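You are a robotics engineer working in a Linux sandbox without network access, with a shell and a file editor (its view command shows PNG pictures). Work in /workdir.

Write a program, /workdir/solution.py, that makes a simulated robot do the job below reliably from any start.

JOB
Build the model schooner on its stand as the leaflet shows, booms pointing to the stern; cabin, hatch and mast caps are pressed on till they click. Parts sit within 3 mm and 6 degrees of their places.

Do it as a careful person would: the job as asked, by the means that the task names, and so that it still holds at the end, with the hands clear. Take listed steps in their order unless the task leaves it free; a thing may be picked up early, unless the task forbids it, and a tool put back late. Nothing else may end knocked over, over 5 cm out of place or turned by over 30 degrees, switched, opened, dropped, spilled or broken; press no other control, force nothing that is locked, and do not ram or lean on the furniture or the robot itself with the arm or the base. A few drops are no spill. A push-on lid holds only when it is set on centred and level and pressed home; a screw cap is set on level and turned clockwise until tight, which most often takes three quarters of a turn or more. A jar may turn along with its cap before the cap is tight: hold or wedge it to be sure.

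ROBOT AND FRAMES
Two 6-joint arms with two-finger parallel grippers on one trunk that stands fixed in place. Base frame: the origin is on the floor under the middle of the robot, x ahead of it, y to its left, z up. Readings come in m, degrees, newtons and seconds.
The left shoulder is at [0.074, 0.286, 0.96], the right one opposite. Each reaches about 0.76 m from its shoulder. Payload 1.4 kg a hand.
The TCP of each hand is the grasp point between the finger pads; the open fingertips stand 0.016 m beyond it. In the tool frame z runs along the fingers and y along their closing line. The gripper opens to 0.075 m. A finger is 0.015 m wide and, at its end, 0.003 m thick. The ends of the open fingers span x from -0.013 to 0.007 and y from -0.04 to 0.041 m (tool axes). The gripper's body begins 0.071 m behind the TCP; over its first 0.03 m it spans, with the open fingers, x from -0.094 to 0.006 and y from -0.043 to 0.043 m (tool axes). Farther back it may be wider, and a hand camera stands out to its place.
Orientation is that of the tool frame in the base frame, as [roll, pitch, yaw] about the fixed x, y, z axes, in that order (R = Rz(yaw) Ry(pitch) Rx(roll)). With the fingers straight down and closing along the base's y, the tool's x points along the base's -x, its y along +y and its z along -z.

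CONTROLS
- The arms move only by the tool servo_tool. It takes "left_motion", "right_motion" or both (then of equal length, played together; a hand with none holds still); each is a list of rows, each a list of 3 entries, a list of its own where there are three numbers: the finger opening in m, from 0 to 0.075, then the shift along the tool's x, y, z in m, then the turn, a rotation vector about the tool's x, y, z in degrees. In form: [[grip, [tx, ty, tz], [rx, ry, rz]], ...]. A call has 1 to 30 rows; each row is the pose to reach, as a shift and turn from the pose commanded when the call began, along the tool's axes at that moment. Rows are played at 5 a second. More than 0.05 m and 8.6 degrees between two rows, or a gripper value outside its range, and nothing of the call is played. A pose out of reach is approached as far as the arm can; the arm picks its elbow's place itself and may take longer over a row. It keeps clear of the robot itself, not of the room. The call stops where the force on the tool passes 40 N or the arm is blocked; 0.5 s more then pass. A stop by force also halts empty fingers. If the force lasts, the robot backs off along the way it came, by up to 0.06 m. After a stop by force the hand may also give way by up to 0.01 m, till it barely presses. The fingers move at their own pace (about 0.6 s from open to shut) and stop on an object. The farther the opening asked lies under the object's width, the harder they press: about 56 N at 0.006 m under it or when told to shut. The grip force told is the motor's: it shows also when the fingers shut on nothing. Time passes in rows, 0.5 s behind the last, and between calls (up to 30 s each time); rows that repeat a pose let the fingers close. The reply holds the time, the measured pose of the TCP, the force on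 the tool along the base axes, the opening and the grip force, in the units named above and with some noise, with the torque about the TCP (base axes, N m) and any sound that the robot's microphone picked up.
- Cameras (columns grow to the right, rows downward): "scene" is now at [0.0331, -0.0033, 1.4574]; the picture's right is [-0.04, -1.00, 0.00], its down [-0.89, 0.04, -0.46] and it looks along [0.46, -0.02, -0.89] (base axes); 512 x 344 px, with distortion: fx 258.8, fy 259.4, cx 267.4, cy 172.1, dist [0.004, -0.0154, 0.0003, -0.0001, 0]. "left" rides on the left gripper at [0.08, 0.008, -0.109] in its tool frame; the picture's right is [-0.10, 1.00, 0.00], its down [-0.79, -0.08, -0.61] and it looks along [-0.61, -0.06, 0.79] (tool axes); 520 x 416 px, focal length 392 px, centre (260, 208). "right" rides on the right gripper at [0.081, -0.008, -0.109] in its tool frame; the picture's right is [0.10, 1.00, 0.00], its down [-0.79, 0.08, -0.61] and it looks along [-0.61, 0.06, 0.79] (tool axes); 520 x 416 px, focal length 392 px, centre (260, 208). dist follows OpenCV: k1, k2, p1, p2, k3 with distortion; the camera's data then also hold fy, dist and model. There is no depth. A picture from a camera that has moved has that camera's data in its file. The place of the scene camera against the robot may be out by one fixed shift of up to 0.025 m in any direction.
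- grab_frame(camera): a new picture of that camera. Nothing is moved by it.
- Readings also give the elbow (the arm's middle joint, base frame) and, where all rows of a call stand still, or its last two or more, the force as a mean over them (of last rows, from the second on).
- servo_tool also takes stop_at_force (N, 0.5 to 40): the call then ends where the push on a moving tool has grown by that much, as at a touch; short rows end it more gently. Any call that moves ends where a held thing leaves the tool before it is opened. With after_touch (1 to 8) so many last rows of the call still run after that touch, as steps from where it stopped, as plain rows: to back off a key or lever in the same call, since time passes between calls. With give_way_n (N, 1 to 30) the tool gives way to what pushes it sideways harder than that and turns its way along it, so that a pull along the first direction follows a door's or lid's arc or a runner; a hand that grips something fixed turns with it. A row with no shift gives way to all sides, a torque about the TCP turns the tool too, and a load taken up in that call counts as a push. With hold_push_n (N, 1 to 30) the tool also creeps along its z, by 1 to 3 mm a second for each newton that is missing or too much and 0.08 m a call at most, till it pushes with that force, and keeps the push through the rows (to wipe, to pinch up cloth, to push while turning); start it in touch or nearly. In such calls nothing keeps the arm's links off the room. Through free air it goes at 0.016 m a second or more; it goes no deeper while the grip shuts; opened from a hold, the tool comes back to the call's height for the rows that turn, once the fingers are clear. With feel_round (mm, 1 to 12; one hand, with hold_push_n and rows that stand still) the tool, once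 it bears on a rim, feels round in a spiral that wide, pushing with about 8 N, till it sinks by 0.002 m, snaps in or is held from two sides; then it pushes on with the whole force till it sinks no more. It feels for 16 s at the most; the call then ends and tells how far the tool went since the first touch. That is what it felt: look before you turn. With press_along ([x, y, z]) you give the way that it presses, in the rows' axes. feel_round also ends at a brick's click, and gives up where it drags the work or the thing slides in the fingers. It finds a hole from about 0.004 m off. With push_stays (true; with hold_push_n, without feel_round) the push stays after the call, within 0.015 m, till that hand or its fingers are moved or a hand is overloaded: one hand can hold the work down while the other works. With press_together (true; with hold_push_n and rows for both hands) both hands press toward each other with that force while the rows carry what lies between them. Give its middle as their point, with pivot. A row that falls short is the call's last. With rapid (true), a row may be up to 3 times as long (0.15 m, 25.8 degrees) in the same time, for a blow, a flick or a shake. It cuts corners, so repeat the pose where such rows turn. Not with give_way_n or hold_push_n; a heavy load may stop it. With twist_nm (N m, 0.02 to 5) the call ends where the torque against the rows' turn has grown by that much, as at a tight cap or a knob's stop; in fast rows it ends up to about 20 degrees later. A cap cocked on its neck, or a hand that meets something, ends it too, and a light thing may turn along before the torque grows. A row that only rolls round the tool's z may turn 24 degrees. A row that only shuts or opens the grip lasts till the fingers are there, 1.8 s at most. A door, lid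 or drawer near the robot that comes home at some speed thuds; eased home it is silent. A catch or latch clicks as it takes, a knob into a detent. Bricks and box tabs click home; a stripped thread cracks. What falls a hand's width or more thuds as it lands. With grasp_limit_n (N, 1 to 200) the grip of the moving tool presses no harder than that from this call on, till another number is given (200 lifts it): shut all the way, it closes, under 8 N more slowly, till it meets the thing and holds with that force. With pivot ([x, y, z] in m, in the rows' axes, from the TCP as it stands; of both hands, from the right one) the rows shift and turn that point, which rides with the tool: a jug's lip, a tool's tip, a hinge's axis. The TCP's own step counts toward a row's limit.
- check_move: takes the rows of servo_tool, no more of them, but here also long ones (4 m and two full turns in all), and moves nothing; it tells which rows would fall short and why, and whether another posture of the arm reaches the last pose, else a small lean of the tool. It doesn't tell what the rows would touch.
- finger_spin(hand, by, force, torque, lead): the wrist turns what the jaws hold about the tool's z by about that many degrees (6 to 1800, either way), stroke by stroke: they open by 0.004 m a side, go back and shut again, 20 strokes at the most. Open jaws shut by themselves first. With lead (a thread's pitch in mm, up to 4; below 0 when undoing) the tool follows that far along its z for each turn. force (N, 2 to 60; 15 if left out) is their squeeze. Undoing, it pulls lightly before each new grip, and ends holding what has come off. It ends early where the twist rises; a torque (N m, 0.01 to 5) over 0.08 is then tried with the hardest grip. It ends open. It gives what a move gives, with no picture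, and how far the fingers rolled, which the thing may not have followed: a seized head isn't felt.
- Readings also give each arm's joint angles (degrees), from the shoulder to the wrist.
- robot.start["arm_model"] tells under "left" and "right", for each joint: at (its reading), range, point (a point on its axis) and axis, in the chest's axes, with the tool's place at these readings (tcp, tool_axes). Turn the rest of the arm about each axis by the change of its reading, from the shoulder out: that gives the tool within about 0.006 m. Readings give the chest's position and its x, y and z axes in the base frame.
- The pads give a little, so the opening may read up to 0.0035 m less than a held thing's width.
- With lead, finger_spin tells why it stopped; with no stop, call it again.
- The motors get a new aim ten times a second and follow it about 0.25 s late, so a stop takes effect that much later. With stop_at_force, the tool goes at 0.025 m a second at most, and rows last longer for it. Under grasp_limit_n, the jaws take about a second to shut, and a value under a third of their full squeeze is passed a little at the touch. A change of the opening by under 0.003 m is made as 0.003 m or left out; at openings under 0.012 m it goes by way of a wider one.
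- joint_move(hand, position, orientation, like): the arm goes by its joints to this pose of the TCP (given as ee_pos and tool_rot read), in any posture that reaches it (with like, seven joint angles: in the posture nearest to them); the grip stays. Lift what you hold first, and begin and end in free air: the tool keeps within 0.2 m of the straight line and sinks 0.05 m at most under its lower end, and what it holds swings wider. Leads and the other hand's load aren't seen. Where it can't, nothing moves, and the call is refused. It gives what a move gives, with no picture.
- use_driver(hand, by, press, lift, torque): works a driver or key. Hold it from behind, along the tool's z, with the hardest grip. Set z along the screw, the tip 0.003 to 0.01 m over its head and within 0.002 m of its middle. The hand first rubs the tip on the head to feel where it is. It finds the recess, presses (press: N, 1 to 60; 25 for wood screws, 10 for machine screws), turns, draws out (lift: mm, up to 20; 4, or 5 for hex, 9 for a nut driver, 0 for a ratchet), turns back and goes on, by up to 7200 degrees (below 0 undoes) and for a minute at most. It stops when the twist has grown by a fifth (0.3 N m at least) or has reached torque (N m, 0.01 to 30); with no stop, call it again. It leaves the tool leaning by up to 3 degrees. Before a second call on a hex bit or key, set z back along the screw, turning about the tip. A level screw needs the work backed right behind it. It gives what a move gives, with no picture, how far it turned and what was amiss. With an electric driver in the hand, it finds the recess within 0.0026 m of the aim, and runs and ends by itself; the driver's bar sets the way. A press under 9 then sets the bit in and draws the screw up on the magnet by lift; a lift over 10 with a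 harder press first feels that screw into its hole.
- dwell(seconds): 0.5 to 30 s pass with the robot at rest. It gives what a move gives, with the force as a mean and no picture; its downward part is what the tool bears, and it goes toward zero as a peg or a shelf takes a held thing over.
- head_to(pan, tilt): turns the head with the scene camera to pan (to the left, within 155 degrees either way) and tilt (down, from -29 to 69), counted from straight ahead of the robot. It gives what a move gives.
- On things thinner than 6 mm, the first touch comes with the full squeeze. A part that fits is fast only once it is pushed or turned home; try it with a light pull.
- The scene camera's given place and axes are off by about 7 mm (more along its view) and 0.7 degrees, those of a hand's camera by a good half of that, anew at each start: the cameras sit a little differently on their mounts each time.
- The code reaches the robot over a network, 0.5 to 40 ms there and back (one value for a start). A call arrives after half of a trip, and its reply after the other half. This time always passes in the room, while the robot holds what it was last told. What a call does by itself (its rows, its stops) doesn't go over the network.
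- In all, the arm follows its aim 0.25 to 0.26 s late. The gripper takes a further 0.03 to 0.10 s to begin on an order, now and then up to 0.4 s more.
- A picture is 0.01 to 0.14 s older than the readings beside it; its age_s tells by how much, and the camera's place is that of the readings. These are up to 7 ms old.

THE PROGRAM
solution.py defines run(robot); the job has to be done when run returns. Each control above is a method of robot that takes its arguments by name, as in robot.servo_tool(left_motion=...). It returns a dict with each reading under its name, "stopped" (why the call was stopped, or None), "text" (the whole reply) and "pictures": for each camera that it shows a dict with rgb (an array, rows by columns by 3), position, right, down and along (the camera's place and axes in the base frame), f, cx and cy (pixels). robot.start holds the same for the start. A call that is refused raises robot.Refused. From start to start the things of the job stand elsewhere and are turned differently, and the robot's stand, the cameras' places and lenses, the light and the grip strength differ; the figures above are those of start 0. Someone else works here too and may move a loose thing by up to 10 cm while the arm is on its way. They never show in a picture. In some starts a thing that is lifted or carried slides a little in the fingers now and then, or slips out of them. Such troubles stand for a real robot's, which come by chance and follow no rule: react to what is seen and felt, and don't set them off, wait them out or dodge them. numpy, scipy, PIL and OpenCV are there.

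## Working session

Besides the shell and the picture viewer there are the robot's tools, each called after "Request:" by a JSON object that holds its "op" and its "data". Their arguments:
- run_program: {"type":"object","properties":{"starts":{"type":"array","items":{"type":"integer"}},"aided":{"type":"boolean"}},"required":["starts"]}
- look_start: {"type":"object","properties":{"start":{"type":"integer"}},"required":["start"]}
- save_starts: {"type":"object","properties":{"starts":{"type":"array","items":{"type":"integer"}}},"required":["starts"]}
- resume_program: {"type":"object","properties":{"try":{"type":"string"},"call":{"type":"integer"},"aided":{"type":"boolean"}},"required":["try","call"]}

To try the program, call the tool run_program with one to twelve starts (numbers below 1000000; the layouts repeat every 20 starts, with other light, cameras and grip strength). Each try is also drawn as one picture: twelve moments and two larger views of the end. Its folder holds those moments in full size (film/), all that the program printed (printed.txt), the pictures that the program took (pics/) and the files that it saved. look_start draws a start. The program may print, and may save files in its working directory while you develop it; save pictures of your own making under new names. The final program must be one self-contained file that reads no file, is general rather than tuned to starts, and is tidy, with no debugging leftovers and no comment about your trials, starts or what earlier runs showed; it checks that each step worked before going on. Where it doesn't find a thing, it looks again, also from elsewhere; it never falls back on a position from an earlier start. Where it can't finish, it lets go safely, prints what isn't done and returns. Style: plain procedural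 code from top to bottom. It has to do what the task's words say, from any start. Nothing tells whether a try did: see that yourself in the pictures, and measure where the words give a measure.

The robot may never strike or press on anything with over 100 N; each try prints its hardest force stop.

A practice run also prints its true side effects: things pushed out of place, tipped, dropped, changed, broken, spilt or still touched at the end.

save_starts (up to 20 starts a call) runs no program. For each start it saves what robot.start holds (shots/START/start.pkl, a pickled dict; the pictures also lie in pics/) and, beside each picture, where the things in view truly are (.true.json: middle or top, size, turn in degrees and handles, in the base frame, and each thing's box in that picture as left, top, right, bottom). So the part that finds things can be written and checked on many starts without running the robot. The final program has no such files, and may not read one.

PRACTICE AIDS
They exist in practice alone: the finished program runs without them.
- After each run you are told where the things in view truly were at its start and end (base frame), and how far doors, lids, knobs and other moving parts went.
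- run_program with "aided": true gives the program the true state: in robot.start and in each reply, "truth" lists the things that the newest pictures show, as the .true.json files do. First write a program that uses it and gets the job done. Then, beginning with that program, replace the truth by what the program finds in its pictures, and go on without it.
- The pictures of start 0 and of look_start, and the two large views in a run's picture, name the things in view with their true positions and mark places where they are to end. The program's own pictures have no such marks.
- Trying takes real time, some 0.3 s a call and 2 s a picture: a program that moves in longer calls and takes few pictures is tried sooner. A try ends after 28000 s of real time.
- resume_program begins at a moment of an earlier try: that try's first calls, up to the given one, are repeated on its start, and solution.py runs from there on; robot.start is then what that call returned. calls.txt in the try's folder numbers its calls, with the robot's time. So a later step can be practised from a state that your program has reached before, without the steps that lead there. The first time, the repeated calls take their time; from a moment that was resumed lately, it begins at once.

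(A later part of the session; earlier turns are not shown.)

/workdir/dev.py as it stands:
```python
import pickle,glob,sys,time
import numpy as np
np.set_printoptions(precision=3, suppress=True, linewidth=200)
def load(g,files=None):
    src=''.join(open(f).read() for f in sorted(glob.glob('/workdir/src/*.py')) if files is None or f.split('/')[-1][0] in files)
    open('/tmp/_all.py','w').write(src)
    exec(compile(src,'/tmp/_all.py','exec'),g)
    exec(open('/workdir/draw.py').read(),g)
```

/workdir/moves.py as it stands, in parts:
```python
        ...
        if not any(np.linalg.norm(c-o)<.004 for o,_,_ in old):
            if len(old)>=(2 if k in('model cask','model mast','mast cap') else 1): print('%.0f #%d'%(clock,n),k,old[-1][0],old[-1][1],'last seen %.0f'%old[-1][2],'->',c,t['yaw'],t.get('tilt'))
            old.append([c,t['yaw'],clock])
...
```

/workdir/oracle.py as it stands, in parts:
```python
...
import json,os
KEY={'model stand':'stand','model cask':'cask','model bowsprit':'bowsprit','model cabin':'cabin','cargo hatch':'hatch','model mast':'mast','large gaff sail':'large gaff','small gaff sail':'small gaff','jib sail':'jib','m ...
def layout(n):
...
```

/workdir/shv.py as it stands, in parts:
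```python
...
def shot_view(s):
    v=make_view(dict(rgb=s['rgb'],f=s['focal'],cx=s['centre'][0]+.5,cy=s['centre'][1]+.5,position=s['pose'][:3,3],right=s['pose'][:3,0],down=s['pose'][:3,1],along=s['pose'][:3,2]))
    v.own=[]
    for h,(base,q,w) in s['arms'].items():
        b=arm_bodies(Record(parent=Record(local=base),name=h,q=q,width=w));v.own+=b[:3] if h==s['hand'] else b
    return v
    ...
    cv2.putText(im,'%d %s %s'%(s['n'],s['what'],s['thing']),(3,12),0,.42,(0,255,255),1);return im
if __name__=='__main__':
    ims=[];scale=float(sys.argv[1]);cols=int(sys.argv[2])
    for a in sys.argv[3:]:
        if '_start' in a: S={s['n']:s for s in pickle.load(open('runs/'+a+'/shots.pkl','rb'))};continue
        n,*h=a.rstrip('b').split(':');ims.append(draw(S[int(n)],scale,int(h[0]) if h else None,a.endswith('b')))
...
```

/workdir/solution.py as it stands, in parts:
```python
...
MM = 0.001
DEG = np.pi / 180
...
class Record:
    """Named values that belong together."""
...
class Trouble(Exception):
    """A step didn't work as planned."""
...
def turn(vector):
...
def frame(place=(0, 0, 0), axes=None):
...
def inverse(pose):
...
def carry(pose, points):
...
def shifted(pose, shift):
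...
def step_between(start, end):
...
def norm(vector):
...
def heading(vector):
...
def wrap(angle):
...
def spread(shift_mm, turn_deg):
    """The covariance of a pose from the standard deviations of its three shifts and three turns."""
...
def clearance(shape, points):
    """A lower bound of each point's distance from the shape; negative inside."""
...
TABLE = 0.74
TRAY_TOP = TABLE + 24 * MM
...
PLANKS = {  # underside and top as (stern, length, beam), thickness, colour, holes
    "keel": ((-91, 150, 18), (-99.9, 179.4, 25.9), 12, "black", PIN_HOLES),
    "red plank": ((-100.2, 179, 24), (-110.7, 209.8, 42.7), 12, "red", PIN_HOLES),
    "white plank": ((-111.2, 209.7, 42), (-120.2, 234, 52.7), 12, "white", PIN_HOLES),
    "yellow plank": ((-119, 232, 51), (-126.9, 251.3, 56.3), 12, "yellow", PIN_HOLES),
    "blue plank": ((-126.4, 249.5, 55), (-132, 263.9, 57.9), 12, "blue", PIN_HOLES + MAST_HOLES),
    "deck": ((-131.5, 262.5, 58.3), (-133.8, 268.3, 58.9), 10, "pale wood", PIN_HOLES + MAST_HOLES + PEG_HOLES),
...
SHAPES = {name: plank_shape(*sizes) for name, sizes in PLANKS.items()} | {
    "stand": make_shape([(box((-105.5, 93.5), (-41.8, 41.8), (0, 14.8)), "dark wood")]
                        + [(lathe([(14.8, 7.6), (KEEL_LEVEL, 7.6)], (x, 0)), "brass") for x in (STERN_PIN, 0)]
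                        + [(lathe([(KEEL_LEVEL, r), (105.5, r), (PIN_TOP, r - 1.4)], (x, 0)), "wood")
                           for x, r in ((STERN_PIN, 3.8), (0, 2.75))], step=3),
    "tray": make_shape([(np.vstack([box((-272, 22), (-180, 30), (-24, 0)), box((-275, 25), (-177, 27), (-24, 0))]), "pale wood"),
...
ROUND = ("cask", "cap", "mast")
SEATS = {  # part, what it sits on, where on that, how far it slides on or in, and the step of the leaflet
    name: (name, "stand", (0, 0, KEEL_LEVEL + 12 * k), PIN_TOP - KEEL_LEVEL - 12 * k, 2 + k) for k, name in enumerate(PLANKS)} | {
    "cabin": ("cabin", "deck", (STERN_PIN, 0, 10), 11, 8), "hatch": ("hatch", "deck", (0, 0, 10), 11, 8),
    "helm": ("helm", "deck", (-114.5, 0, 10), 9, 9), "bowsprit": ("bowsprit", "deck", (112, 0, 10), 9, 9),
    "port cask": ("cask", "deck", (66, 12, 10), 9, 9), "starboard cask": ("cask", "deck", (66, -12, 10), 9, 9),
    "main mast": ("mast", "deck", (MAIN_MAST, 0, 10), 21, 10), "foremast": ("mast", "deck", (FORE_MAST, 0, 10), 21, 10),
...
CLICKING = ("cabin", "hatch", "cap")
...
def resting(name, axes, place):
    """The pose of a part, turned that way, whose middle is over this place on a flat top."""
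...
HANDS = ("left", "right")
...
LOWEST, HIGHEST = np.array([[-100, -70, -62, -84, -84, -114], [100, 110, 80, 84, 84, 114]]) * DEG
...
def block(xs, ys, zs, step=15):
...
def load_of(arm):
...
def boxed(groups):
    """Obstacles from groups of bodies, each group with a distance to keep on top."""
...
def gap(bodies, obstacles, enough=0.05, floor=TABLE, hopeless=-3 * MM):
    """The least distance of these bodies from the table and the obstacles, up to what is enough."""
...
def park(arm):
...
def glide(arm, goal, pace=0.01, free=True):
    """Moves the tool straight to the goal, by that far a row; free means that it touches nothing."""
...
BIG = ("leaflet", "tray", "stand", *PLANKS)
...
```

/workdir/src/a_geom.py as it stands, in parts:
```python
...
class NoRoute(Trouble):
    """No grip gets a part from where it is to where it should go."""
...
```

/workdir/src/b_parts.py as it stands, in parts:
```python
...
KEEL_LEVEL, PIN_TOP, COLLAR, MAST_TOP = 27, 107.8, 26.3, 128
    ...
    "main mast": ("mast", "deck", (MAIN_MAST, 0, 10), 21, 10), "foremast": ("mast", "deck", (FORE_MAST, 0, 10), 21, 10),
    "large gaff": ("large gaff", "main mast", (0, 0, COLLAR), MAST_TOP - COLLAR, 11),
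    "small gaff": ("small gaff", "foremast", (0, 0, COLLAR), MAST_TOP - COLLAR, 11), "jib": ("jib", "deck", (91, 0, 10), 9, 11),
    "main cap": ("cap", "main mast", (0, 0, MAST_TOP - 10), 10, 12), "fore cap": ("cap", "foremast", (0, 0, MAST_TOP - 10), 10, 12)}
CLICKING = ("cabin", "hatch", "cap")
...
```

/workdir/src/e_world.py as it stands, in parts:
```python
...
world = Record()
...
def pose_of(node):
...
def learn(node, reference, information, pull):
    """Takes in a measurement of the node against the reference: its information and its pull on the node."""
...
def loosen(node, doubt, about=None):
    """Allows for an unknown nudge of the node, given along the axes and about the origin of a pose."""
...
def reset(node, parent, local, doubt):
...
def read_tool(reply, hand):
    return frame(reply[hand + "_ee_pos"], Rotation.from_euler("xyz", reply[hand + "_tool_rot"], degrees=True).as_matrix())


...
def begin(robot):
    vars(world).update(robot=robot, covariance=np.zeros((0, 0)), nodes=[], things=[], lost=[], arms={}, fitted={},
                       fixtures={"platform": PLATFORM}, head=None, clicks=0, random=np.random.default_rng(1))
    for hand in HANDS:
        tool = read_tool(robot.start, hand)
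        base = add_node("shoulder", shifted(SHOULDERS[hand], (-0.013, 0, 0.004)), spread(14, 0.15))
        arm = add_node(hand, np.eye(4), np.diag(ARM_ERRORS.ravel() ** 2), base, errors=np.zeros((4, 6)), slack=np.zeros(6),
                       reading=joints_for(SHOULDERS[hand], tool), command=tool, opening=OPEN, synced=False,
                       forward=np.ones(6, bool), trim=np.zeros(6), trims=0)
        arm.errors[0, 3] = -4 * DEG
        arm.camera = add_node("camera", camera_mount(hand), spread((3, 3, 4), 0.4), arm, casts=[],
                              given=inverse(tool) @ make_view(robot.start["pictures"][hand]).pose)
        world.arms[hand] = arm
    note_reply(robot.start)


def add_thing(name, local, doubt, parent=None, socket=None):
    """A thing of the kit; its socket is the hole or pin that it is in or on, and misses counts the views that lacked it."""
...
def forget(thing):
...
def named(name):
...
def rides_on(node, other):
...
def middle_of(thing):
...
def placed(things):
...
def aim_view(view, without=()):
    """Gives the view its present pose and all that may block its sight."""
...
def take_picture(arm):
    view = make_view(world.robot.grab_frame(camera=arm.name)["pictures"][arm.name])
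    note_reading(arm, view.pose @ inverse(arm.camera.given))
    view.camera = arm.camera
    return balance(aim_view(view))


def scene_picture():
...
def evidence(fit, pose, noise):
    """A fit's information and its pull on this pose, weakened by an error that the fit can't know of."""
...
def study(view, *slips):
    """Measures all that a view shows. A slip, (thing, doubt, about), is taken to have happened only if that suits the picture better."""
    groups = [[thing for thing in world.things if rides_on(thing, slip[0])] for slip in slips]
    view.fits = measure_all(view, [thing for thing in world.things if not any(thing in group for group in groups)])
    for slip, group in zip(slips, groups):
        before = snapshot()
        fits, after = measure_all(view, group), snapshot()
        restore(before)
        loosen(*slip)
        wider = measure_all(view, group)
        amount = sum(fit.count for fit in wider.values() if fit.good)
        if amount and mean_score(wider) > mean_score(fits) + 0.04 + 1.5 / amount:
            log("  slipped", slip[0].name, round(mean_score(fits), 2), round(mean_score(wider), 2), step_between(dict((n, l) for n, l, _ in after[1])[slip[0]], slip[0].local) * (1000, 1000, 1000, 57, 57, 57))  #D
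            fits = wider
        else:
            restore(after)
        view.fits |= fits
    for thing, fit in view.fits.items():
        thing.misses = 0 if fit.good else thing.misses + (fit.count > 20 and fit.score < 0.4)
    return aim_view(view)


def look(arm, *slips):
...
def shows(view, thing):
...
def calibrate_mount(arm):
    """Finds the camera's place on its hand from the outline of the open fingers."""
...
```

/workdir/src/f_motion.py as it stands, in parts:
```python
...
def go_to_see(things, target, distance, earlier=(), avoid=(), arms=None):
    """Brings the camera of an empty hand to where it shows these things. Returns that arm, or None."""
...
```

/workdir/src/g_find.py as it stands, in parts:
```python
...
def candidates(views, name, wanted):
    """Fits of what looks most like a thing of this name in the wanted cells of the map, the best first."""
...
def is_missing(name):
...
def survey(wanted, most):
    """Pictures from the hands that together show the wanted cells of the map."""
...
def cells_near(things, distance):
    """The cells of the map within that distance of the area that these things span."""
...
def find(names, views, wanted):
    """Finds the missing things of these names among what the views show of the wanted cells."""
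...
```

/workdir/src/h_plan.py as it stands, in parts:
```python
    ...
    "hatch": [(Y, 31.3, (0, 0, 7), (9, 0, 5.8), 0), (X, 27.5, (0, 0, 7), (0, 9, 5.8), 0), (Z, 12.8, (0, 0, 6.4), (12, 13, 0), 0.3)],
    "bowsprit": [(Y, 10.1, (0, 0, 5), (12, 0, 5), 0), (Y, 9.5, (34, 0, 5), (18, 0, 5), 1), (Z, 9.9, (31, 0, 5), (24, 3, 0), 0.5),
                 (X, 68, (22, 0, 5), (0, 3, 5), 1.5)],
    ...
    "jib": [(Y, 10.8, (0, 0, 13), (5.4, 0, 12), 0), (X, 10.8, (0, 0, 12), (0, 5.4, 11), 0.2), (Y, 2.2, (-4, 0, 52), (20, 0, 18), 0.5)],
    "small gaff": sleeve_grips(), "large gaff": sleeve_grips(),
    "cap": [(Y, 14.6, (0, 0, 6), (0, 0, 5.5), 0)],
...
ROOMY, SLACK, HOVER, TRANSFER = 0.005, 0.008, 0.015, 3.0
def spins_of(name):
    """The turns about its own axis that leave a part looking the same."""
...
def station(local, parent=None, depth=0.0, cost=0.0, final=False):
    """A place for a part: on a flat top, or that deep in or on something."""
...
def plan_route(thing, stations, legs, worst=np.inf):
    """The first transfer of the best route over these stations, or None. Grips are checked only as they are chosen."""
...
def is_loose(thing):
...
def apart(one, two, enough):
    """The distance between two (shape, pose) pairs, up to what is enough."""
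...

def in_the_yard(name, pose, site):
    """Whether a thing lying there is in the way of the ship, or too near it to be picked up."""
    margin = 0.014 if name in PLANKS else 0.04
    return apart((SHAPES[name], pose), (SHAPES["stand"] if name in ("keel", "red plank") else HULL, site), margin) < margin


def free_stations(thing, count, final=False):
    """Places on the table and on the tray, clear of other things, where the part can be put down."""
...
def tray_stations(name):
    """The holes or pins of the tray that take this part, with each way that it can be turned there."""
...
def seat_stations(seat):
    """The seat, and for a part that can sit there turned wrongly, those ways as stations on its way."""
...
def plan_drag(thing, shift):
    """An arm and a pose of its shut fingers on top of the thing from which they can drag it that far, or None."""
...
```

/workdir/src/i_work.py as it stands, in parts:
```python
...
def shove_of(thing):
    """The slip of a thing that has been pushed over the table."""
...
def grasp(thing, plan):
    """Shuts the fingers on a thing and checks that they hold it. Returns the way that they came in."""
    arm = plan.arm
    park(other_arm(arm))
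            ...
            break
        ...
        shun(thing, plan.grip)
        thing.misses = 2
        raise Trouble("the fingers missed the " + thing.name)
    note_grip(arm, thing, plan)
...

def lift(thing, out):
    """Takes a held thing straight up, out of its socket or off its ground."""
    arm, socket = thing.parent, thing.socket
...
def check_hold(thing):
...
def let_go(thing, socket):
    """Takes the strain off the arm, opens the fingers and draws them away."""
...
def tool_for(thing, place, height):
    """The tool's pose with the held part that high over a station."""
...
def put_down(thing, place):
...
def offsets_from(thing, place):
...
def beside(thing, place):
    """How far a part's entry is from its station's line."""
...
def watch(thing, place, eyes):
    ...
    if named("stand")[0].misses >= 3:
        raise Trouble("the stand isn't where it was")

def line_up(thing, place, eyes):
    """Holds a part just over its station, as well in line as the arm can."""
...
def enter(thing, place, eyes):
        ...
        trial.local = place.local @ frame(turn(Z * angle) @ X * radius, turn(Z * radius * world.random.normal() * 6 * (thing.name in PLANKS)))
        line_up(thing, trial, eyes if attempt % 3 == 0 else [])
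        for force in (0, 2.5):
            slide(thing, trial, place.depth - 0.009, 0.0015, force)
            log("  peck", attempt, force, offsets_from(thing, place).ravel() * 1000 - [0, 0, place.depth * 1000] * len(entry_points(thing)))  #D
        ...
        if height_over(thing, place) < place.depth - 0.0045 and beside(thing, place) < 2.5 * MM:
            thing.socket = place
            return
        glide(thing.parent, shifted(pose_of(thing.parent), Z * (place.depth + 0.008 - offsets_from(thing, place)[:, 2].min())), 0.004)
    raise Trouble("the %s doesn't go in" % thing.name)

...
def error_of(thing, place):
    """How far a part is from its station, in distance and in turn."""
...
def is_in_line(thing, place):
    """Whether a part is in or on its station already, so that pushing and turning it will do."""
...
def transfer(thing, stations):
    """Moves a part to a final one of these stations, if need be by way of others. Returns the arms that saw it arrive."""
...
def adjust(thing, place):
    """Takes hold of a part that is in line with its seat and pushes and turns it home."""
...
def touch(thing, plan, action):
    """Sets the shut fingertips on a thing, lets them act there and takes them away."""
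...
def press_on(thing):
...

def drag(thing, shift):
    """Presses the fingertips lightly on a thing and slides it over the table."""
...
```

```bash
cd /workdir; python - <<'EOF'
def sub(path, old, new, count=1):
    s=open(path).read()
    assert old in s, (path, old)
    open(path,'w').write(s.replace(old,new,count))
i='src/i_work.py'
sub(i,'''        line_up(thing, trial, eyes if attempt % 3 == 0 else [])
''','''        line_up(thing, trial, eyes if attempt % 3 == 0 else [])
        thing.socket = place
''')
sub(i,'''            thing.socket = place
            return
        glide(thing.parent, shifted(pose_of(thing.parent), Z * (place.depth + 0.008 - offsets_from(thing, place)[:, 2].min())), 0.004)
''','''            return
        lift(thing)
''')
sub(i,'def lift(thing, out):\n    """Takes a held thing straight up, out of its socket or off its ground."""','def lift(thing, out=Z * HOVER):\n    """Takes a held thing straight up, out of its socket or off its ground; at the end of the arm\'s reach by the way that the hand came."""')
e='src/e_world.py'
sub(e,'''    groups = [[thing for thing in world.things if rides_on(thing, slip[0])] for slip in slips]
''','''    groups = [[thing for thing in world.things if rides_on(thing, slip[0]) and not any(rides_on(thing, later[0]) for later in slips[k + 1:])]
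              for k, slip in enumerate(slips)]
''')
EOF
cat > src/j_main.py <<'EOF'
# ---------------------------------------------------------------- keeping track of things

SMALL = ("large gaff", "cabin", "hatch", "bowsprit", "cap", "cask", "helm", "mast", "jib", "small gaff")


def slab(xs, ys, top, pose=np.eye(4)):
    """A block that stands on the table, given in metres."""
    return block(np.divide(xs, MM), np.divide(ys, MM), (700, top / MM), 60), pose


def rope_off(things, margin=0.1):
    """Keeps the hands out of where these things may have got to."""
    corners = np.vstack([carry(pose, shape.corners) for shape, pose in placed(things)])
    (x, y, _), (far_x, far_y, _) = corners.min(0) - margin, corners.max(0) + margin
    world.fixtures["unseen"] = slab((x, far_x), (y, far_y), TRAY_TOP + (0.11 if named("stand") == [] or "stand" in [thing.name for thing in things] else 0.015))


def note_walls():
    """The leaflet leans on the wall behind the table; at each side, another wall or table may begin just beyond the things."""
    sideways = np.concatenate([carry(pose_of(thing), thing.shape.corners)[:, 1] for thing in world.things] + [(-0.5, 0.45)])
    world.fixtures["left"] = slab((0, 0.9), sideways.max() + (0.02, 0.1), 1.4)
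    world.fixtures["right"] = slab((0, 0.9), sideways.min() - (0.2, 0.12), 0.9)
    world.fixtures["back"] = slab((0.68, 0.9), (-0.7, 0.7), 1.3)
    for leaflet in named("leaflet"):
        world.fixtures["back"] = slab((0.15, 0.25), (-0.9, 0.9), 1.4, shifted(pose_of(leaflet), -Z * pose_of(leaflet)[2, 3]))


def table_cells():
    """The cells of the map where a part may lie."""
    places = MAP.places.reshape(-1, 3) + Z * 0.01
    free = (places[:, 0] > 0.17) & (places[:, 1] > -0.66)
    for shape, pose in (world.fixtures["left"], world.fixtures["back"]) if named("leaflet") else ():
        free &= clearance(shape, carry(inverse(pose), places)) > -0.05 * (shape is world.fixtures["left"][0])
    free = free.reshape(MAP.size[::-1])
    return free & ~cells_near(named("leaflet"), 0) if named("leaflet") else free


def look_from_the_head():
    """Finds the big things in a picture of the whole table."""
    world.robot.head_to(pan=0, tilt=62)
    view = scene_picture()
    for name in filter(is_missing, BIG):
        for fit in candidates([view], name, MAP.places[..., 0] > 0.17)[:1]:
            log("  scene", name, round(fit.score, 2))  #D
            if fit.score > 0.75:
                pose = resting(name, turn(Z * heading(fit.pose[:3, 0])), carry(fit.pose, SHAPES[name].centre) * (1, 1, 0) + Z * TABLE)
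                thing = add_thing(name, pose, spread((40, 40, 0.1), (0.05, 0.05, 5)))
                learn(thing, view.camera, *evidence(fit, pose, spread(1.5, 1)))
                aim_view(view)
    view.fits = {}; say("scene", None, view)  #D


def stock_tray():
    """The kit comes with the masts, the jib and the small gaff in their places on the tray; later views check that."""
    for name in ("mast", "jib", "small gaff"):
        for place in tray_stations(name):
            if is_missing(name):
                add_thing(name, place.local, spread((0.6, 0.6, 0.2), (0.7, 0.7, 0.1 if name == "mast" else 3)), place.parent, place)


def confirm(thing):
    """Looks for a thing where it was last seen, from up to three sides. Returns whether it is there."""
    earlier, laden = [], any(other.parent is thing for other in world.things)
    slip = (thing, spread((40, 40, 0.1), (0.1, 0.1, 12)), frame(middle_of(thing))) if laden and thing.name == "stand" else shove_of(thing)
    for _ in range(2 + laden):
        arm = go_to_see([thing], middle_of(thing), 0.2 + (1.3 + laden) * min(thing.shape.radius, 0.12), earlier)
        if arm:
            view = look(arm, slip)
            say("confirm", thing, view)  #D
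            earlier.append(view.pose[:3, 3])
            if shows(view, thing) and view.fits[thing].score > 0.55:
                thing.confirmed = True
                return True
    return False


def search(names, wanted, most):
    """Surveys the wanted cells of the map with the hands' cameras and finds the missing things of these names."""
    if any(map(is_missing, names)):
        find(names, survey(wanted & table_cells(), most), wanted & table_cells())


def search_everywhere(names):
    world.fixtures["unseen"] = slab((0.15, 0.9), (-0.7, 0.7), TRAY_TOP + (0.11 if is_missing("stand") or is_missing("large gaff") else 0.015))
    search(names, MAP.places[..., 0] < 0.8, 7)
    del world.fixtures["unseen"]


def look_round():
    """Calibrates the cameras and finds the kit, with the hands high till all tall things are known."""
    note_walls()
    world.fixtures["unseen"] = slab((0.15, 0.9), (-0.7, 0.7), TRAY_TOP + 0.13)
    for arm in world.arms.values():
        park(arm)
        calibrate_mount(arm)
    look_from_the_head()
    stock_tray()
    note_walls()
    views = []
    for arm in world.arms.values():
        plain = [thing for thing in world.things if thing.name in BIG[:4]]
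        for thing in sorted(plain, key=lambda thing: norm(middle_of(thing) - arm.parent.local[:3, 3]))[:3]:
            if go_to_see([thing], middle_of(thing), 0.38, arms=[arm]):
                views.append(look(arm))
                say("lock", thing, views[-1])  #D
        park(arm)
    kit = [thing for thing in world.things if thing.name != "leaflet"]
    wanted = table_cells() & (cells_near(kit, 0.15) if len(kit) > 8 else True)
    views += survey(wanted, 6)
    for thing in list(world.things):
        if thing.name != "leaflet" and thing in world.things and not any(shows(view, thing) for view in views) and not confirm(thing):
            forget(thing)
    lacked_tray, world.lost = is_missing("tray"), []
    find(BIG, views, wanted)
    if lacked_tray:
        stock_tray()
    note_walls()
    for tray in named("tray"):
        find(["large gaff"], views, cells_near([tray], 0))
    find(["large gaff"], views, wanted)
    if not is_missing("large gaff"):
        world.fixtures["unseen"] = slab((0.15, 0.9), (-0.7, 0.7), TRAY_TOP + 0.015)
    find(SMALL[1:], views, wanted)
    search_everywhere(BIG + SMALL)
    note_walls()
    report_things()  #D


def take_stock():
    """Frees a held part, and looks again for all that isn't where it was."""
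    world.fixtures.pop("unseen", None)
    for load in filter(None, map(load_of, world.arms.values())):
        check_hold(load)
        if load.socket:
            lift(load)
    doubted = [thing for thing in world.things if thing.misses >= 2 and thing.parent not in world.arms.values()
               and (is_loose(thing) or thing.name == "stand")]
    for arm in world.arms.values() if doubted or world.lost else ():
        park(arm)
    for thing in doubted:
        rope_off([thing])
        if thing.misses >= 2 and not confirm(thing):
            if world.fitted and thing.name == "stand":
                raise Trouble("the stand isn't where it was")
            forget(thing)
    while world.lost:
        lost = world.lost.pop()
        rope_off([lost])
        search([lost.name], cells_near([lost], 0.13), 2)
        search_everywhere([lost.name])
        report_things()  #D
    world.fixtures.pop("unseen", None)


def need(name):
    """The loose things of this name; they are looked for if none is known."""
    for _ in range(2):
        things = [thing for thing in named(name) if thing not in world.fitted.values()]
        if things:
            return things
        search_everywhere([name])
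    raise Trouble("the %s can't be found" % name)


# ---------------------------------------------------------------- making room

def neighbours_of(thing, distance):
    """The loose things within that distance, the nearest first."""
    gaps = {other: apart(*placed([other, thing]), distance) for other in world.things if other is not thing and is_loose(other)}
    return sorted((other for other in gaps if gaps[other] < distance), key=gaps.get)


def lies_on(other, thing):
    """Whether lifting the thing would lift the other one too."""
    return not other.socket and not thing.socket and middle_of(other)[2] > middle_of(thing)[2] - 0.02 and apart(
        (thing.shape, shifted(pose_of(thing), Z * 0.006)), *placed([other]), 0.01) < min(0, apart(*placed([thing, other]), 0.01) - MM)


def drag_free(thing):
    """Drags a thing to where it has more room and is more easily reached."""
    pose, options = shifted(pose_of(thing), Z * 0.003), []
    around = boxed([(placed(other for other in world.things if other is not thing), 0)])
    on_table = carry(pose, thing.shape.corners)[:, 2].min() < TABLE + 0.008
    for angle, length in itertools.product(np.arange(16) * np.pi / 8, (0.03, 0.06, 0.09)[:3 if on_table else 1]):
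        shift = turn(Z * angle) @ X * length
        rooms = [gap([(thing.shape, shifted(pose, shift * share))], around, 0.04, floor=0) for share in np.linspace(0, 1, 5)]
        place = middle_of(thing) + shift
        if min(rooms[1:]) > min(rooms[0], 0.005) - 0.5 * MM and (world.table @ (*place[:2], 1)).max() < -0.01:
            far = min(norm((place - arm.parent.local[:3, 3])[:2]) for arm in world.arms.values())
            options.append((abs(far - 0.33) + max(0, 0.28 - place[0]) - 1.5 * rooms[-1] + world.random.uniform(0, 0.01), len(options), shift))
    for _, _, shift in sorted(options)[:6]:
        plan = plan_drag(thing, shift)
        if plan:
            return drag(thing, shift, plan)
    raise NoRoute("the %s can't be dragged" % thing.name)


def set_aside(thing):
    """Puts a held thing down anywhere; if the fingers are in the way, from a little above."""
    for height in (0, 0.005, 0.012):
        places = [station(shifted(each.local, Z * height), cost=each.cost, final=True) for each in free_stations(thing, 60)]
        plan = plan_route(thing, [station(pose_of(thing))] + places, 1)
        if plan:
            thing.out = plan.out
            return put_down(thing, plan.to)
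    raise Trouble("there is no place to put the %s down" % thing.name)


def put_away(thing, patience=1):
    if thing.parent in world.arms.values():
        return set_aside(thing)
    move(thing, free_stations(thing, 30, True) or free_stations(thing, 100, True), patience)


def move(thing, stations, patience=2):
    """Transfers a thing; what lies on it goes first, and room is made if there is no way."""
    for load in filter(None, map(load_of, world.arms.values())):
        if load is not thing:
            set_aside(load)
    for other in neighbours_of(thing, 0.004) if patience else ():
        if lies_on(other, thing):
            log("  burden", other.name)  #D
            put_away(other, patience - 1)
    try:
        return transfer(thing, stations)
    except NoRoute:
        if thing.parent in world.arms.values():
            set_aside(thing)
        elif patience:
            make_room(thing)
        raise


def make_room(thing):
    """Drags a far thing nearer; else takes a neighbour away, or drags the thing from it."""
    far = min(norm((middle_of(thing) - arm.parent.local[:3, 3])[:2]) for arm in world.arms.values()) > 0.5
    for other in [thing] * far + neighbours_of(thing, 0.07)[:4] + [thing]:
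        try:
            if other is not thing:
                return put_away(other, 0)
            if not thing.socket and "gaff" not in thing.name:
                return drag_free(thing)
        except NoRoute:
            continue


# ---------------------------------------------------------------- the job

def choose_site():
    """Where to build: athwart the robot, well within the reach of both arms, with little to clear away."""
    stand, tray, options = need("stand")[0], need("tray")[0], []
    world.table = ConvexHull(np.vstack([carry(pose_of(thing), thing.shape.corners)[:, :2] for thing in world.things])).equations
    now = *pose_of(stand)[:2, 3], heading(pose_of(stand)[:3, 0]) / DEG
    for x, y, yaw in [now, *world.random.uniform((0.36, -0.1, -115), (0.5, 0.18, -70), (300, 3))]:
        site = frame((x, y, TABLE), turn(Z * yaw * DEG))
        cost = ((x - 0.42) / 0.05) ** 2 + (y / 0.08) ** 2 + ((yaw + 95) / 25) ** 2 + 1.5 * bool(options)
        cost += sum(100 if thing is tray or thing.socket else 3 if thing.name in PLANKS else 1.5
                    for thing in world.things if thing is not stand and in_the_yard(thing.name, pose_of(thing), site))
        options.append((cost, len(options), site))
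    world.site = min(options)[2]
    log("site", world.site[:2, 3] * 1000, round(heading(world.site[:, 0]) / DEG), round(min(options)[0], 1))  #D


def clear_the_yard(but=None):
    for thing in list(world.things):
        if is_loose(thing) and thing is not but and not thing.socket and in_the_yard(thing.name, pose_of(thing), world.site, 0.7):
            put_away(thing, 2)


def place_the_stand():
    stand, place = need("stand")[0], station(world.site, final=True)
    if stand.parent or np.any(np.greater(error_of(stand, place), (0.02, 10 * DEG))):
        clear_the_yard()
        move(stand, [place])
    world.site = pose_of(stand)


def is_within(thing, place, share=1.0):
    return np.all(np.less(error_of(thing, place), (2.3 * MM * share, 3.6 * DEG * share)))


def is_seated(thing, place, eyes):
    """Looks from two sides whether a part sits as it should."""
    earlier = []
    loosen(thing, spread((0.3, 0.3, 1), (0.5, 0.5, 2)))
    for eye in [*eyes, None, None]:
        if len(earlier) < 2:
            eye = eye or go_to_see([thing], middle_of(thing), 0.2 + thing.shape.radius, earlier)
        if len(earlier) < 2 and eye:
            view = look(eye, *map(shove_of, named("stand")), (thing, spread((2, 2, 6), (4, 4, 10))))
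            say("check", thing, view, place.parent)  #D
            earlier += [view.pose[:3, 3]] * shows(view, thing)
    thing.misses = 0 if earlier else 2
    report_seat(thing, place)  #D
    return earlier and is_within(thing, place)


def note_fitted(seat, thing, place):
    """The part is where its seat puts it, but for what play it has there."""
    free = thing.name in ("cabin", "hatch", "small gaff", "large gaff") + ROUND
    yaw = heading((inverse(pose_of(place)) @ pose_of(thing))[:3, 0]) * free
    doubt = spread((0.2, 0.2, 0.15), (0.4, 0.4, 0.1) if thing.name == "mast" else (0.15, 0.15, 0.2 if thing.name in PLANKS else 1))
    reset(thing, place.parent, place.local @ frame(axes=turn(Z * yaw)), doubt)
    world.fitted[seat] = thing


def fit_part(seat):
    """Brings a part to its seat, or goes on with one that is partly there, and checks it."""
    if not world.fitted and not any(thing.socket for thing in named("keel")):
        place_the_stand()
    stations = seat_stations(seat)
    place, world.site = stations[0], pose_of(named("stand")[0])
    thing = min(need(SEATS[seat][0]), key=lambda thing: (thing.parent not in world.arms.values(), beside(thing, place)))
    if not is_in_line(thing, place):
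        clear_the_yard(thing)
        eyes = move(thing, stations)
    elif thing.name in CLICKING and not thing.clicked and error_of(thing, place)[1] < 3.6 * DEG:
        eyes = press_on(thing)
    else:
        eyes = [] if is_within(thing, place) else adjust(thing, place)
    if not is_seated(thing, place, eyes):
        raise Trouble("the %s doesn't sit as it should" % seat)
    if thing.name in CLICKING and not thing.clicked:
        raise Trouble("the %s hasn't clicked" % seat)
    note_fitted(seat, thing, place)
    log("FITTED", seat)  #D


def check_the_ship():
    """Looks the ship over from both sides; what has come out of place counts as not fitted again."""
    parts = {seat: part for seat, part in world.fitted.items() if part.name not in (*PLANKS, "mast")}
    for part in parts.values():
        loosen(part, spread((0.2, 0.2, 0.7), (0.3, 0.3, 5 if "gaff" in part.name else 1)))
    middle, views = middle_of(world.fitted["deck"]) + Z * 0.05, []
    for arm in world.arms.values():
        if go_to_see([parts["large gaff"], parts["jib"]], middle, 0.34, [view.pose[:3, 3] for view in views], arms=[arm]):
            views.append(look(arm, *map(shove_of, named("stand"))))
            say("ship", world.fitted["deck"], views[-1])  #D
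    for seat, part in parts.items():
        place = seat_stations(seat)[0]
        if not (any(shows(view, part) for view in views) and is_within(part, place) or is_seated(part, place, [])):
            del world.fitted[seat]


def persist(step, *arguments):
    """Does a step; after trouble it takes stock and tries again."""
    for _ in range(10):
        try:
            take_stock()
            return step(*arguments)
        except Trouble as trouble:
            print("Trouble:", trouble)
            log("TROUBLE")  #D
    raise Trouble("a step has failed again and again")


def empty_hands():
    for arm in world.arms.values():
        if load_of(arm):
            set_aside(load_of(arm))
    for arm in world.arms.values():
        park(arm)


def run(robot):
    begin(robot)
    try:
        persist(look_round)
        persist(choose_site)
        for _ in range(3):
            for seat in SEATS:
                if seat not in world.fitted:
                    persist(fit_part, seat)
            persist(check_the_ship)
            if len(world.fitted) == len(SEATS):
                break
    except Trouble as trouble:
        print("Giving up:", trouble)
    try:
        persist(empty_hands)
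    except Trouble:
        print("The hands couldn't be cleared.")
    missing = [seat for seat in SEATS if seat not in world.fitted]
    print("Not done: " + ", ".join(missing) if missing else "The schooner is built.")
EOF
python - <<'EOF'
def sub(path, old, new, count=1):
    s=open(path).read()
    assert old in s, (path, old)
    open(path,'w').write(s.replace(old,new,count))
h='/workdir/src/h_plan.py'
sub(h,'def in_the_yard(name, pose, site):','def in_the_yard(name, pose, site, share=1.0):')
sub(h,'    margin = 0.014 if name in PLANKS else 0.04\n','    margin = share * (0.014 if name in PLANKS else 0.04)\n')
i='/workdir/src/i_work.py'
sub(i,'def drag(thing, shift):','def drag(thing, shift, plan):')
sub(i,'''    thing.misses = 2
    touch(thing, plan_drag(thing, shift), pull)''','''    touch(thing, plan, pull)''')
EOF
cat > devlog.py <<'EOF'


import pickle as _pickle, time as _time, traceback as _tb
TRUE = {'model stand':'stand','model cask':'cask','model bowsprit':'bowsprit','model cabin':'cabin','cargo hatch':'hatch','model mast':'mast','large gaff sail':'large gaff','small gaff sail':'small gaff','jib sail':'jib','model helm':'helm','black keel':'keel','red hull plank':'red plank','white hull plank':'white plank','yellow hull plank':'yellow plank','blue hull plank':'blue plank','model deck':'deck','mast cap':'cap'}
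def log(*a): print('%4.0f' % getattr(world.robot, 'clock', 0), *a)
def _truth(thing, pool=None):
    c = middle_of(thing)
    return min((t for t in (world.robot.truth if pool is None else pool) if TRUE.get(t['name']) == thing.name), key=lambda t: norm(np.array(t['centre']) - c), default=None)
def _err(thing, pool=None):
    t = _truth(thing, pool)
    return [] if t is None else ['err', ((np.array(t['centre']) - middle_of(thing)) * 1000).round().astype(int)]
def _shot(what, thing, view, n=None, extra=()):
    world.robot.shots.append(dict(n=n or world.robot.pics, what=what, thing=thing.name if thing else '', rgb=view.rgb, pose=view.pose if extra else pose_of(view.camera), focal=view.focal, centre=view.centre,
        things=[(t.name, pose_of(t), t is thing) for t in world.things] + list(extra), arms={h: (a.parent.local, a.q, a.width) for h, a in world.arms.items()}, hand=getattr(view.camera.parent, 'name', 'scene')))
def say(what, thing, view, *more):
    out = []
    for t in dict.fromkeys(t for t in (thing, *more) if t):
        f = view.fits.get(t)
        out.append(t.name[:6] + (' %s%.2f/%.2f/%.0f s%.0f' % ('' if f.good else 'BAD ', f.support, f.score, f.count, f.surprise) if f else ' unseen'))
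    bad = [t.name[:6] for t, f in view.fits.items() if not f.good and t is not thing]
    log('  #%d' % view.number, what, *out, 'n%d' % len(view.fits), *(['bad', *bad] if bad else []), *(_err(thing) if thing else []))
    _shot(what, thing, view, view.number)
def say_fits(name, pose, fits, views):
    log('  inspect', name, pose[:3, 3] * 1000, *['#%d' % v.number for v in views], *['%s %.2f/%.2f/%.0f' % (f.name, f.support, f.score, f.merit) for f in fits[:1] + [f for f in fits if norm(step_between(f.pose, fits[0].pose)[3:]) > .5 or f.name != fits[0].name][:1]])
    for v in views: _shot('inspect ' + name, None, v, v.number, [(f.name, f.pose, True) for f in fits[:1]] or [(name, pose, True)])
def report_things():
    pool = list(world.robot.seen.values())
    out = [(t.name[:6], *_err(t, pool)[1:]) for t in world.things if t.name not in ('tray', 'leaflet') and t not in world.fitted.values()]
    log('THINGS missing', [n for n in SHAPES if is_missing(n)], 'off', *[o for o in out if len(o) < 2 or norm(o[1]) > 3.5])
def report_seat(thing, place):
    t = _truth(thing)
    e = min((step_between(pose_of(place) @ s, pose_of(thing)) for s in spins_of(thing.name)), key=lambda s: norm(s[3:]))
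    log('  seat', thing.name, e * (1000, 1000, 1000, 57, 57, 57), *(['true', (np.array(t['centre']) - carry(pose_of(place), thing.shape.centre)) * 1000, 'yaw', round(wrap(t['yaw'] * DEG - heading(pose_of(place)[:3, 0])) / DEG), 'tilt', t['tilt']] if t else []))
_make_view = make_view
def make_view(picture):
    v = _make_view(picture); v.number = getattr(world.robot, 'pics', 0) if hasattr(world, 'robot') else 0
    return v
class _Log:
    def __init__(self, robot):
        self._robot, self.start, self.Refused, self.log = robot, robot.start, robot.Refused, []
        self.clock = 0; self.pics = 0; self.truth = []; self.shots = []; self.seen = {}; self.t0 = _time.time()
        self.log.append(dict(call='start', reply=robot.start))
    def __getattr__(self, name):
        def call(**kw):
            if LIMIT and self.clock > LIMIT: raise KeyboardInterrupt
            reply = getattr(self._robot, name)(**kw)
            self.clock = reply.get('clock', self.clock)
            if name == 'grab_frame':
                self.pics += 1; self.truth = reply.get('truth') or []
                for t in self.truth: self.seen[t['name'], tuple(np.round(np.array(t['centre'][:2]) / .03)) if TRUE.get(t['name']) in ROUND else 0] = t
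            small = {k: v for k, v in reply.items() if k != 'pictures'}
            self.log.append(dict(call=name, kw=kw, reply=small, pic=self.pics, command={h: a.command.copy() for h, a in getattr(world, 'arms', {}).items()}))
            return reply
        return call
_run = run
def run(robot):
    np.set_printoptions(precision=1, suppress=True, linewidth=200)
    lg = _Log(robot)
    try: _run(lg)
    except KeyboardInterrupt: print('LIMIT')
    except Exception: print('CRASH', _tb.format_exc()[-1500:])
    for s in lg.shots: s['rgb'] = cv2.imencode('.jpg', s['rgb'], [1, 97])[1]
    _pickle.dump(lg.log, open('log.pkl', 'wb')); _pickle.dump(lg.shots, open('shots.pkl', 'wb'))
    print('END clock', lg.clock, 'pics', lg.pics, 'calls', len(lg.log), 'real', round(_time.time() - lg.t0), 'cpu', round(_time.process_time()), 'fitted', len(world.fitted))
    print('\n' * 2100)
EOF
cat > build.sh <<'EOF'
#!/bin/bash
# build.sh dev [sim-time limit] | build.sh final
cd /workdir
if [ "$1" = final ]; then cat src/*.py | grep -v '#D$' > solution.py
else (cat src/*.py devlog.py; echo "LIMIT = ${2:-0}") > solution.py; fi
python -m py_compile solution.py && wc -l solution.py
EOF
chmod +x build.sh; ./build.sh dev
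cat > fake.py <<'EOF'
"""fake.py layout.. : kinematic dry run of the whole job with the true layout"""
import sys,pickle,time,os,numpy as np
from scipy.spatial.transform import Rotation
g={};exec(compile(open('/workdir/solution.py').read(),'/workdir/solution.py','exec'),g);globals().update({k:v for k,v in g.items() if k!='__name__'})
class Fake:
    class Refused(Exception):pass
    def __init__(s,n):
        s.start=pickle.load(open(f'/workdir/shots/{n}/start.pkl','rb'));s.T={h:read_tool(s.start,h) for h in HANDS};s.w={h:.075 for h in HANDS};s.t=0;s.hold=0
        s.m={h:inverse(s.T[h])@make_view(s.start['pictures'][h]).pose for h in HANDS}
    def reply(s):
        s.t+=.5;r=dict(stopped=None,text='',clock=s.t,left_force=0,right_force=0)
        for h in HANDS: r.update({h+'_ee_pos':s.T[h][:3,3],h+'_tool_rot':Rotation.from_matrix(s.T[h][:3,:3]).as_euler('xyz',degrees=True),h+'_width':s.w[h]})
        return r
    def servo_tool(s,**k):
        for h in HANDS:
            if h+'_motion' in k:
                last=np.eye(4)
                for w,t,r in k[h+'_motion']:
                    T=frame(t,turn(np.radians(r)));d=step_between(last,T);last=T;s.t+=.2
                    assert norm(d[:3])<.05 and norm(d[3:])<np.radians(8.6),d
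                s.T[h]=s.T[h]@T;s.w[h]=max(w,s.hold-.001)
        return s.reply()
    def joint_move(s,hand,position,orientation): s.T[hand]=frame(position,Rotation.from_euler('xyz',orientation,degrees=True).as_matrix());return s.reply()
    def head_to(s,**k):return s.reply()
def true_pose(t):
    k=TRUE[t['name']];sh=SHAPES[k];R=turn(Z*t['yaw']*DEG);ti=t['tilt']
    if ti>3: R=R@(turn(Y*ti*DEG) if k in('cask',) or k=='bowsprit' and ti<20 else turn(-Y*ti*DEG) if k=='helm' else turn(X*ti*DEG))
    P=frame(t['centre']-R@sh.centre,R)
    if k=='bowsprit' and ti<20: P=shifted(P,Z*(TABLE-carry(P,sh.corners)[:,2].min()))
    if k in PLANKS or k=='stand': P[2,3]=TABLE
    return P
def setup(n):
    T=pickle.load(open('/workdir/v/layouts.pkl','rb'))[n]
    m=sorted([t for t in T if t['name']=='model mast'],key=lambda t:-t['centre'][1])[0]
    add_thing('tray',frame([*m['centre'][:2],TRAY_TOP],turn(Z*(m['yaw']+90)*DEG)),spread(1,1));stock_tray()
    for t in T:
        if TRUE[t['name']] not in('mast','jib','small gaff'):
            th=add_thing(TRUE[t['name']],true_pose(t),spread(1,1))
            if th.name=='large gaff': th.socket=next((p for p in tray_stations(th.name) if norm(step_between(pose_of(p),pose_of(th))[:3])<.005),None)
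    far=max(carry(p,s.corners)[:,0].max() for s,p in placed(world.things))
    add_thing('leaflet',frame((max(.68,far-.1),0,TABLE)),spread(1,1));note_walls()
    for k in SMALL+BIG:
        while is_missing(k):
            g['world'].table=np.array([[1.,0,-.6]]);world.site=frame((.42,0,TABLE),turn(-Z*1.6));th=add_thing(k,np.eye(4),spread(1,1));th.local=free_stations(th,1)[0].local;print('made up',k)
    for a in world.arms.values(): park(a)
def fake_look(arm,*slips):
    world.robot.pics+=1
    for t in world.things: t.misses=0
    return Record(pose=pose_of(arm.camera),camera=arm.camera,fits={t:Record(good=True,score=1) for t in world.things})
def fake_grasp(thing,plan): world.robot._robot.hold=plan.width;return grasp(thing,plan)
def fake_press(arm,clicks): world.clicks+=1
def fake_let_go(thing,socket):
    if socket: arm=thing.parent;glide(arm,tool_for(thing,socket,0))
    let_go(thing,socket)
def quiet(*a):
    if VERB or not str(a[0]).startswith('  ') and a[0]!='FITTED': log(*a)
VERB=os.environ.get('V')
g.update(look=fake_look,say=lambda *a:0,report_seat=lambda *a:0,grasp=fake_grasp,press=fake_press,let_go=fake_let_go,log=quiet,aim_for=lambda arm,q,push:np.clip(q-arm.errors[0],LOWEST,HIGHEST),search=lambda *a:0,note_trim=lambda *a:0)
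if __name__=='__main__':
    os.chdir('/tmp')
    for n in map(int,sys.argv[1:]):
        print('=== layout',n);g['look_round']=lambda:setup(n);g['print']=lambda *a:(print(*a,flush=True) if str(a[0]).strip() else 0);run(Fake(n))
EOF
export OMP_NUM_THREADS=1 OPENBLAS_NUM_THREADS=1; time timeout 550 python fake.py 2 2>&1 | cut -c1-200 | tail -60
```

```text
2688 solution.py
=== layout 2
made up hatch
made up cap
made up cap
   8 site [490.7  24.9] -82 5.4
   8 cask right legs 1 value 5.2 width 13.7 tilt 51 to [ 335.7 -264.1  771.5]
  34 stand left legs 1 value 3.2 width 5.5 tilt 43 to [490.7  24.9 740. ]
  62 keel left legs 1 value 3.8 width 25.9 tilt 21 to [490.7  24.9 767. ]
  97 red plank right legs 1 value 5.6 width 42.7 tilt 17 to [490.7  24.9 779. ]
 142 white plank left legs 1 value 6.0 width 51.1 tilt 44 to [490.7  24.9 791. ]
 184 yellow plank left legs 1 value 4.5 width 56.3 tilt 24 to [490.7  24.9 803. ]
 220 blue plank left legs 1 value 4.1 width 57.9 tilt 24 to [490.7  24.9 815. ]
 257 deck left legs 1 value 5.0 width 58.9 tilt 24 to [490.7  24.9 827. ]
 292 cabin right legs 1 value 5.2 width 33.5 tilt 49 to [480.8  96.2 837. ]
 335 hatch right legs 1 value 5.2 width 27.5 tilt 23 to [490.7  24.9 837. ]
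Trouble: there is no way to move the helm
 398 TROUBLE
Trouble: there is no way to move the helm
 429 TROUBLE
 436 helm right legs 3 value 16.1 width 10.8 tilt 11 to [327.9  16.4 748.4]
 471 helm right legs 2 value 9.9 width 10.8 tilt 8 to [475.  138.3 837. ]
 510 helm left legs 1 value 4.1 width 14.0 tilt 10 to [475.  138.3 837. ]
 545 bowsprit left legs 1 value 6.8 width 10.1 tilt 41 to [506.  -86.1 837. ]
 579 cask right legs 1 value 4.6 width 13.7 tilt 12 to [511.6 -38.9 837. ]
 619 cask right legs 1 value 4.2 width 13.7 tilt 15 to [487.8 -42.2 837. ]
 661 mast right legs 1 value 3.2 width 7.5 tilt 34 to [485.8  60.5 837. ]
 701 mast right legs 1 value 3.2 width 7.5 tilt 29 to [496.1 -14.8 837. ]
 740 large gaff right legs 1 value 4.7 width 13.7 tilt 48 to [485.8  60.5 863.3]
 785 small gaff right legs 1 value 3.9 width 13.7 tilt 50 to [496.1 -14.8 863.3]
Trouble: there is no way to move the jib
 835 TROUBLE
Trouble: there is no way to move the jib
 835 TROUBLE
Trouble: there is no way to move the jib
 835 TROUBLE
Trouble: there is no way to move the jib
 835 TROUBLE
Trouble: there is no way to move the jib
 835 TROUBLE
Trouble: there is no way to move the jib
 835 TROUBLE
Trouble: there is no way to move the jib
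 835 TROUBLE
Trouble: there is no way to move the jib
 835 TROUBLE
Trouble: there is no way to move the jib
 835 TROUBLE
Trouble: there is no way to move the jib
 835 TROUBLE
Giving up: a step has failed again and again
Not done: jib, main cap, fore cap
END clock 844.2000000000436 pics 204 calls 357 real 136 cpu 133 fitted 16
real	2m16.869s
user	2m12.421s
sys	0m1.028s
```

```bash
cd /workdir; python - <<'EOF'
def sub(path, old, new, count=1):
    s=open(path).read()
    assert old in s, (path, old)
    open(path,'w').write(s.replace(old,new,count))
b='src/b_parts.py'
sub(b,'''    "large gaff": ("large gaff", "main mast", (0, 0, COLLAR), MAST_TOP - COLLAR, 11),
    "small gaff": ("small gaff", "foremast", (0, 0, COLLAR), MAST_TOP - COLLAR, 11), "jib": ("jib", "deck", (91, 0, 10), 9, 11),
''','''    "jib": ("jib", "deck", (91, 0, 10), 9, 11), "small gaff": ("small gaff", "foremast", (0, 0, COLLAR), MAST_TOP - COLLAR, 11),
    "large gaff": ("large gaff", "main mast", (0, 0, COLLAR), MAST_TOP - COLLAR, 11),
''')
sub('src/j_main.py','''def run(robot):
    begin(robot)
''','''def run(robot):
    begin(robot)
''')
sub('shv.py',"v=make_view(dict(rgb=s['rgb'],","v=make_view(dict(rgb=s['rgb'] if s['rgb'].ndim==3 else cv2.imdecode(s['rgb'],1),")
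EOF
./build.sh dev 600; cp solution.py /tmp/sol_a.py; export OMP_NUM_THREADS=1 OPENBLAS_NUM_THREADS=1; (nohup python fake.py 0 1 2 3 4 5 6 7 8 9 > /tmp/f0.txt 2>&1 &) ; (nohup python fake.py 10 11 12 13 14 15 16 17 18 19 > /tmp/f1.txt 2>&1 &); sleep 3
```

```text
2688 solution.py
```

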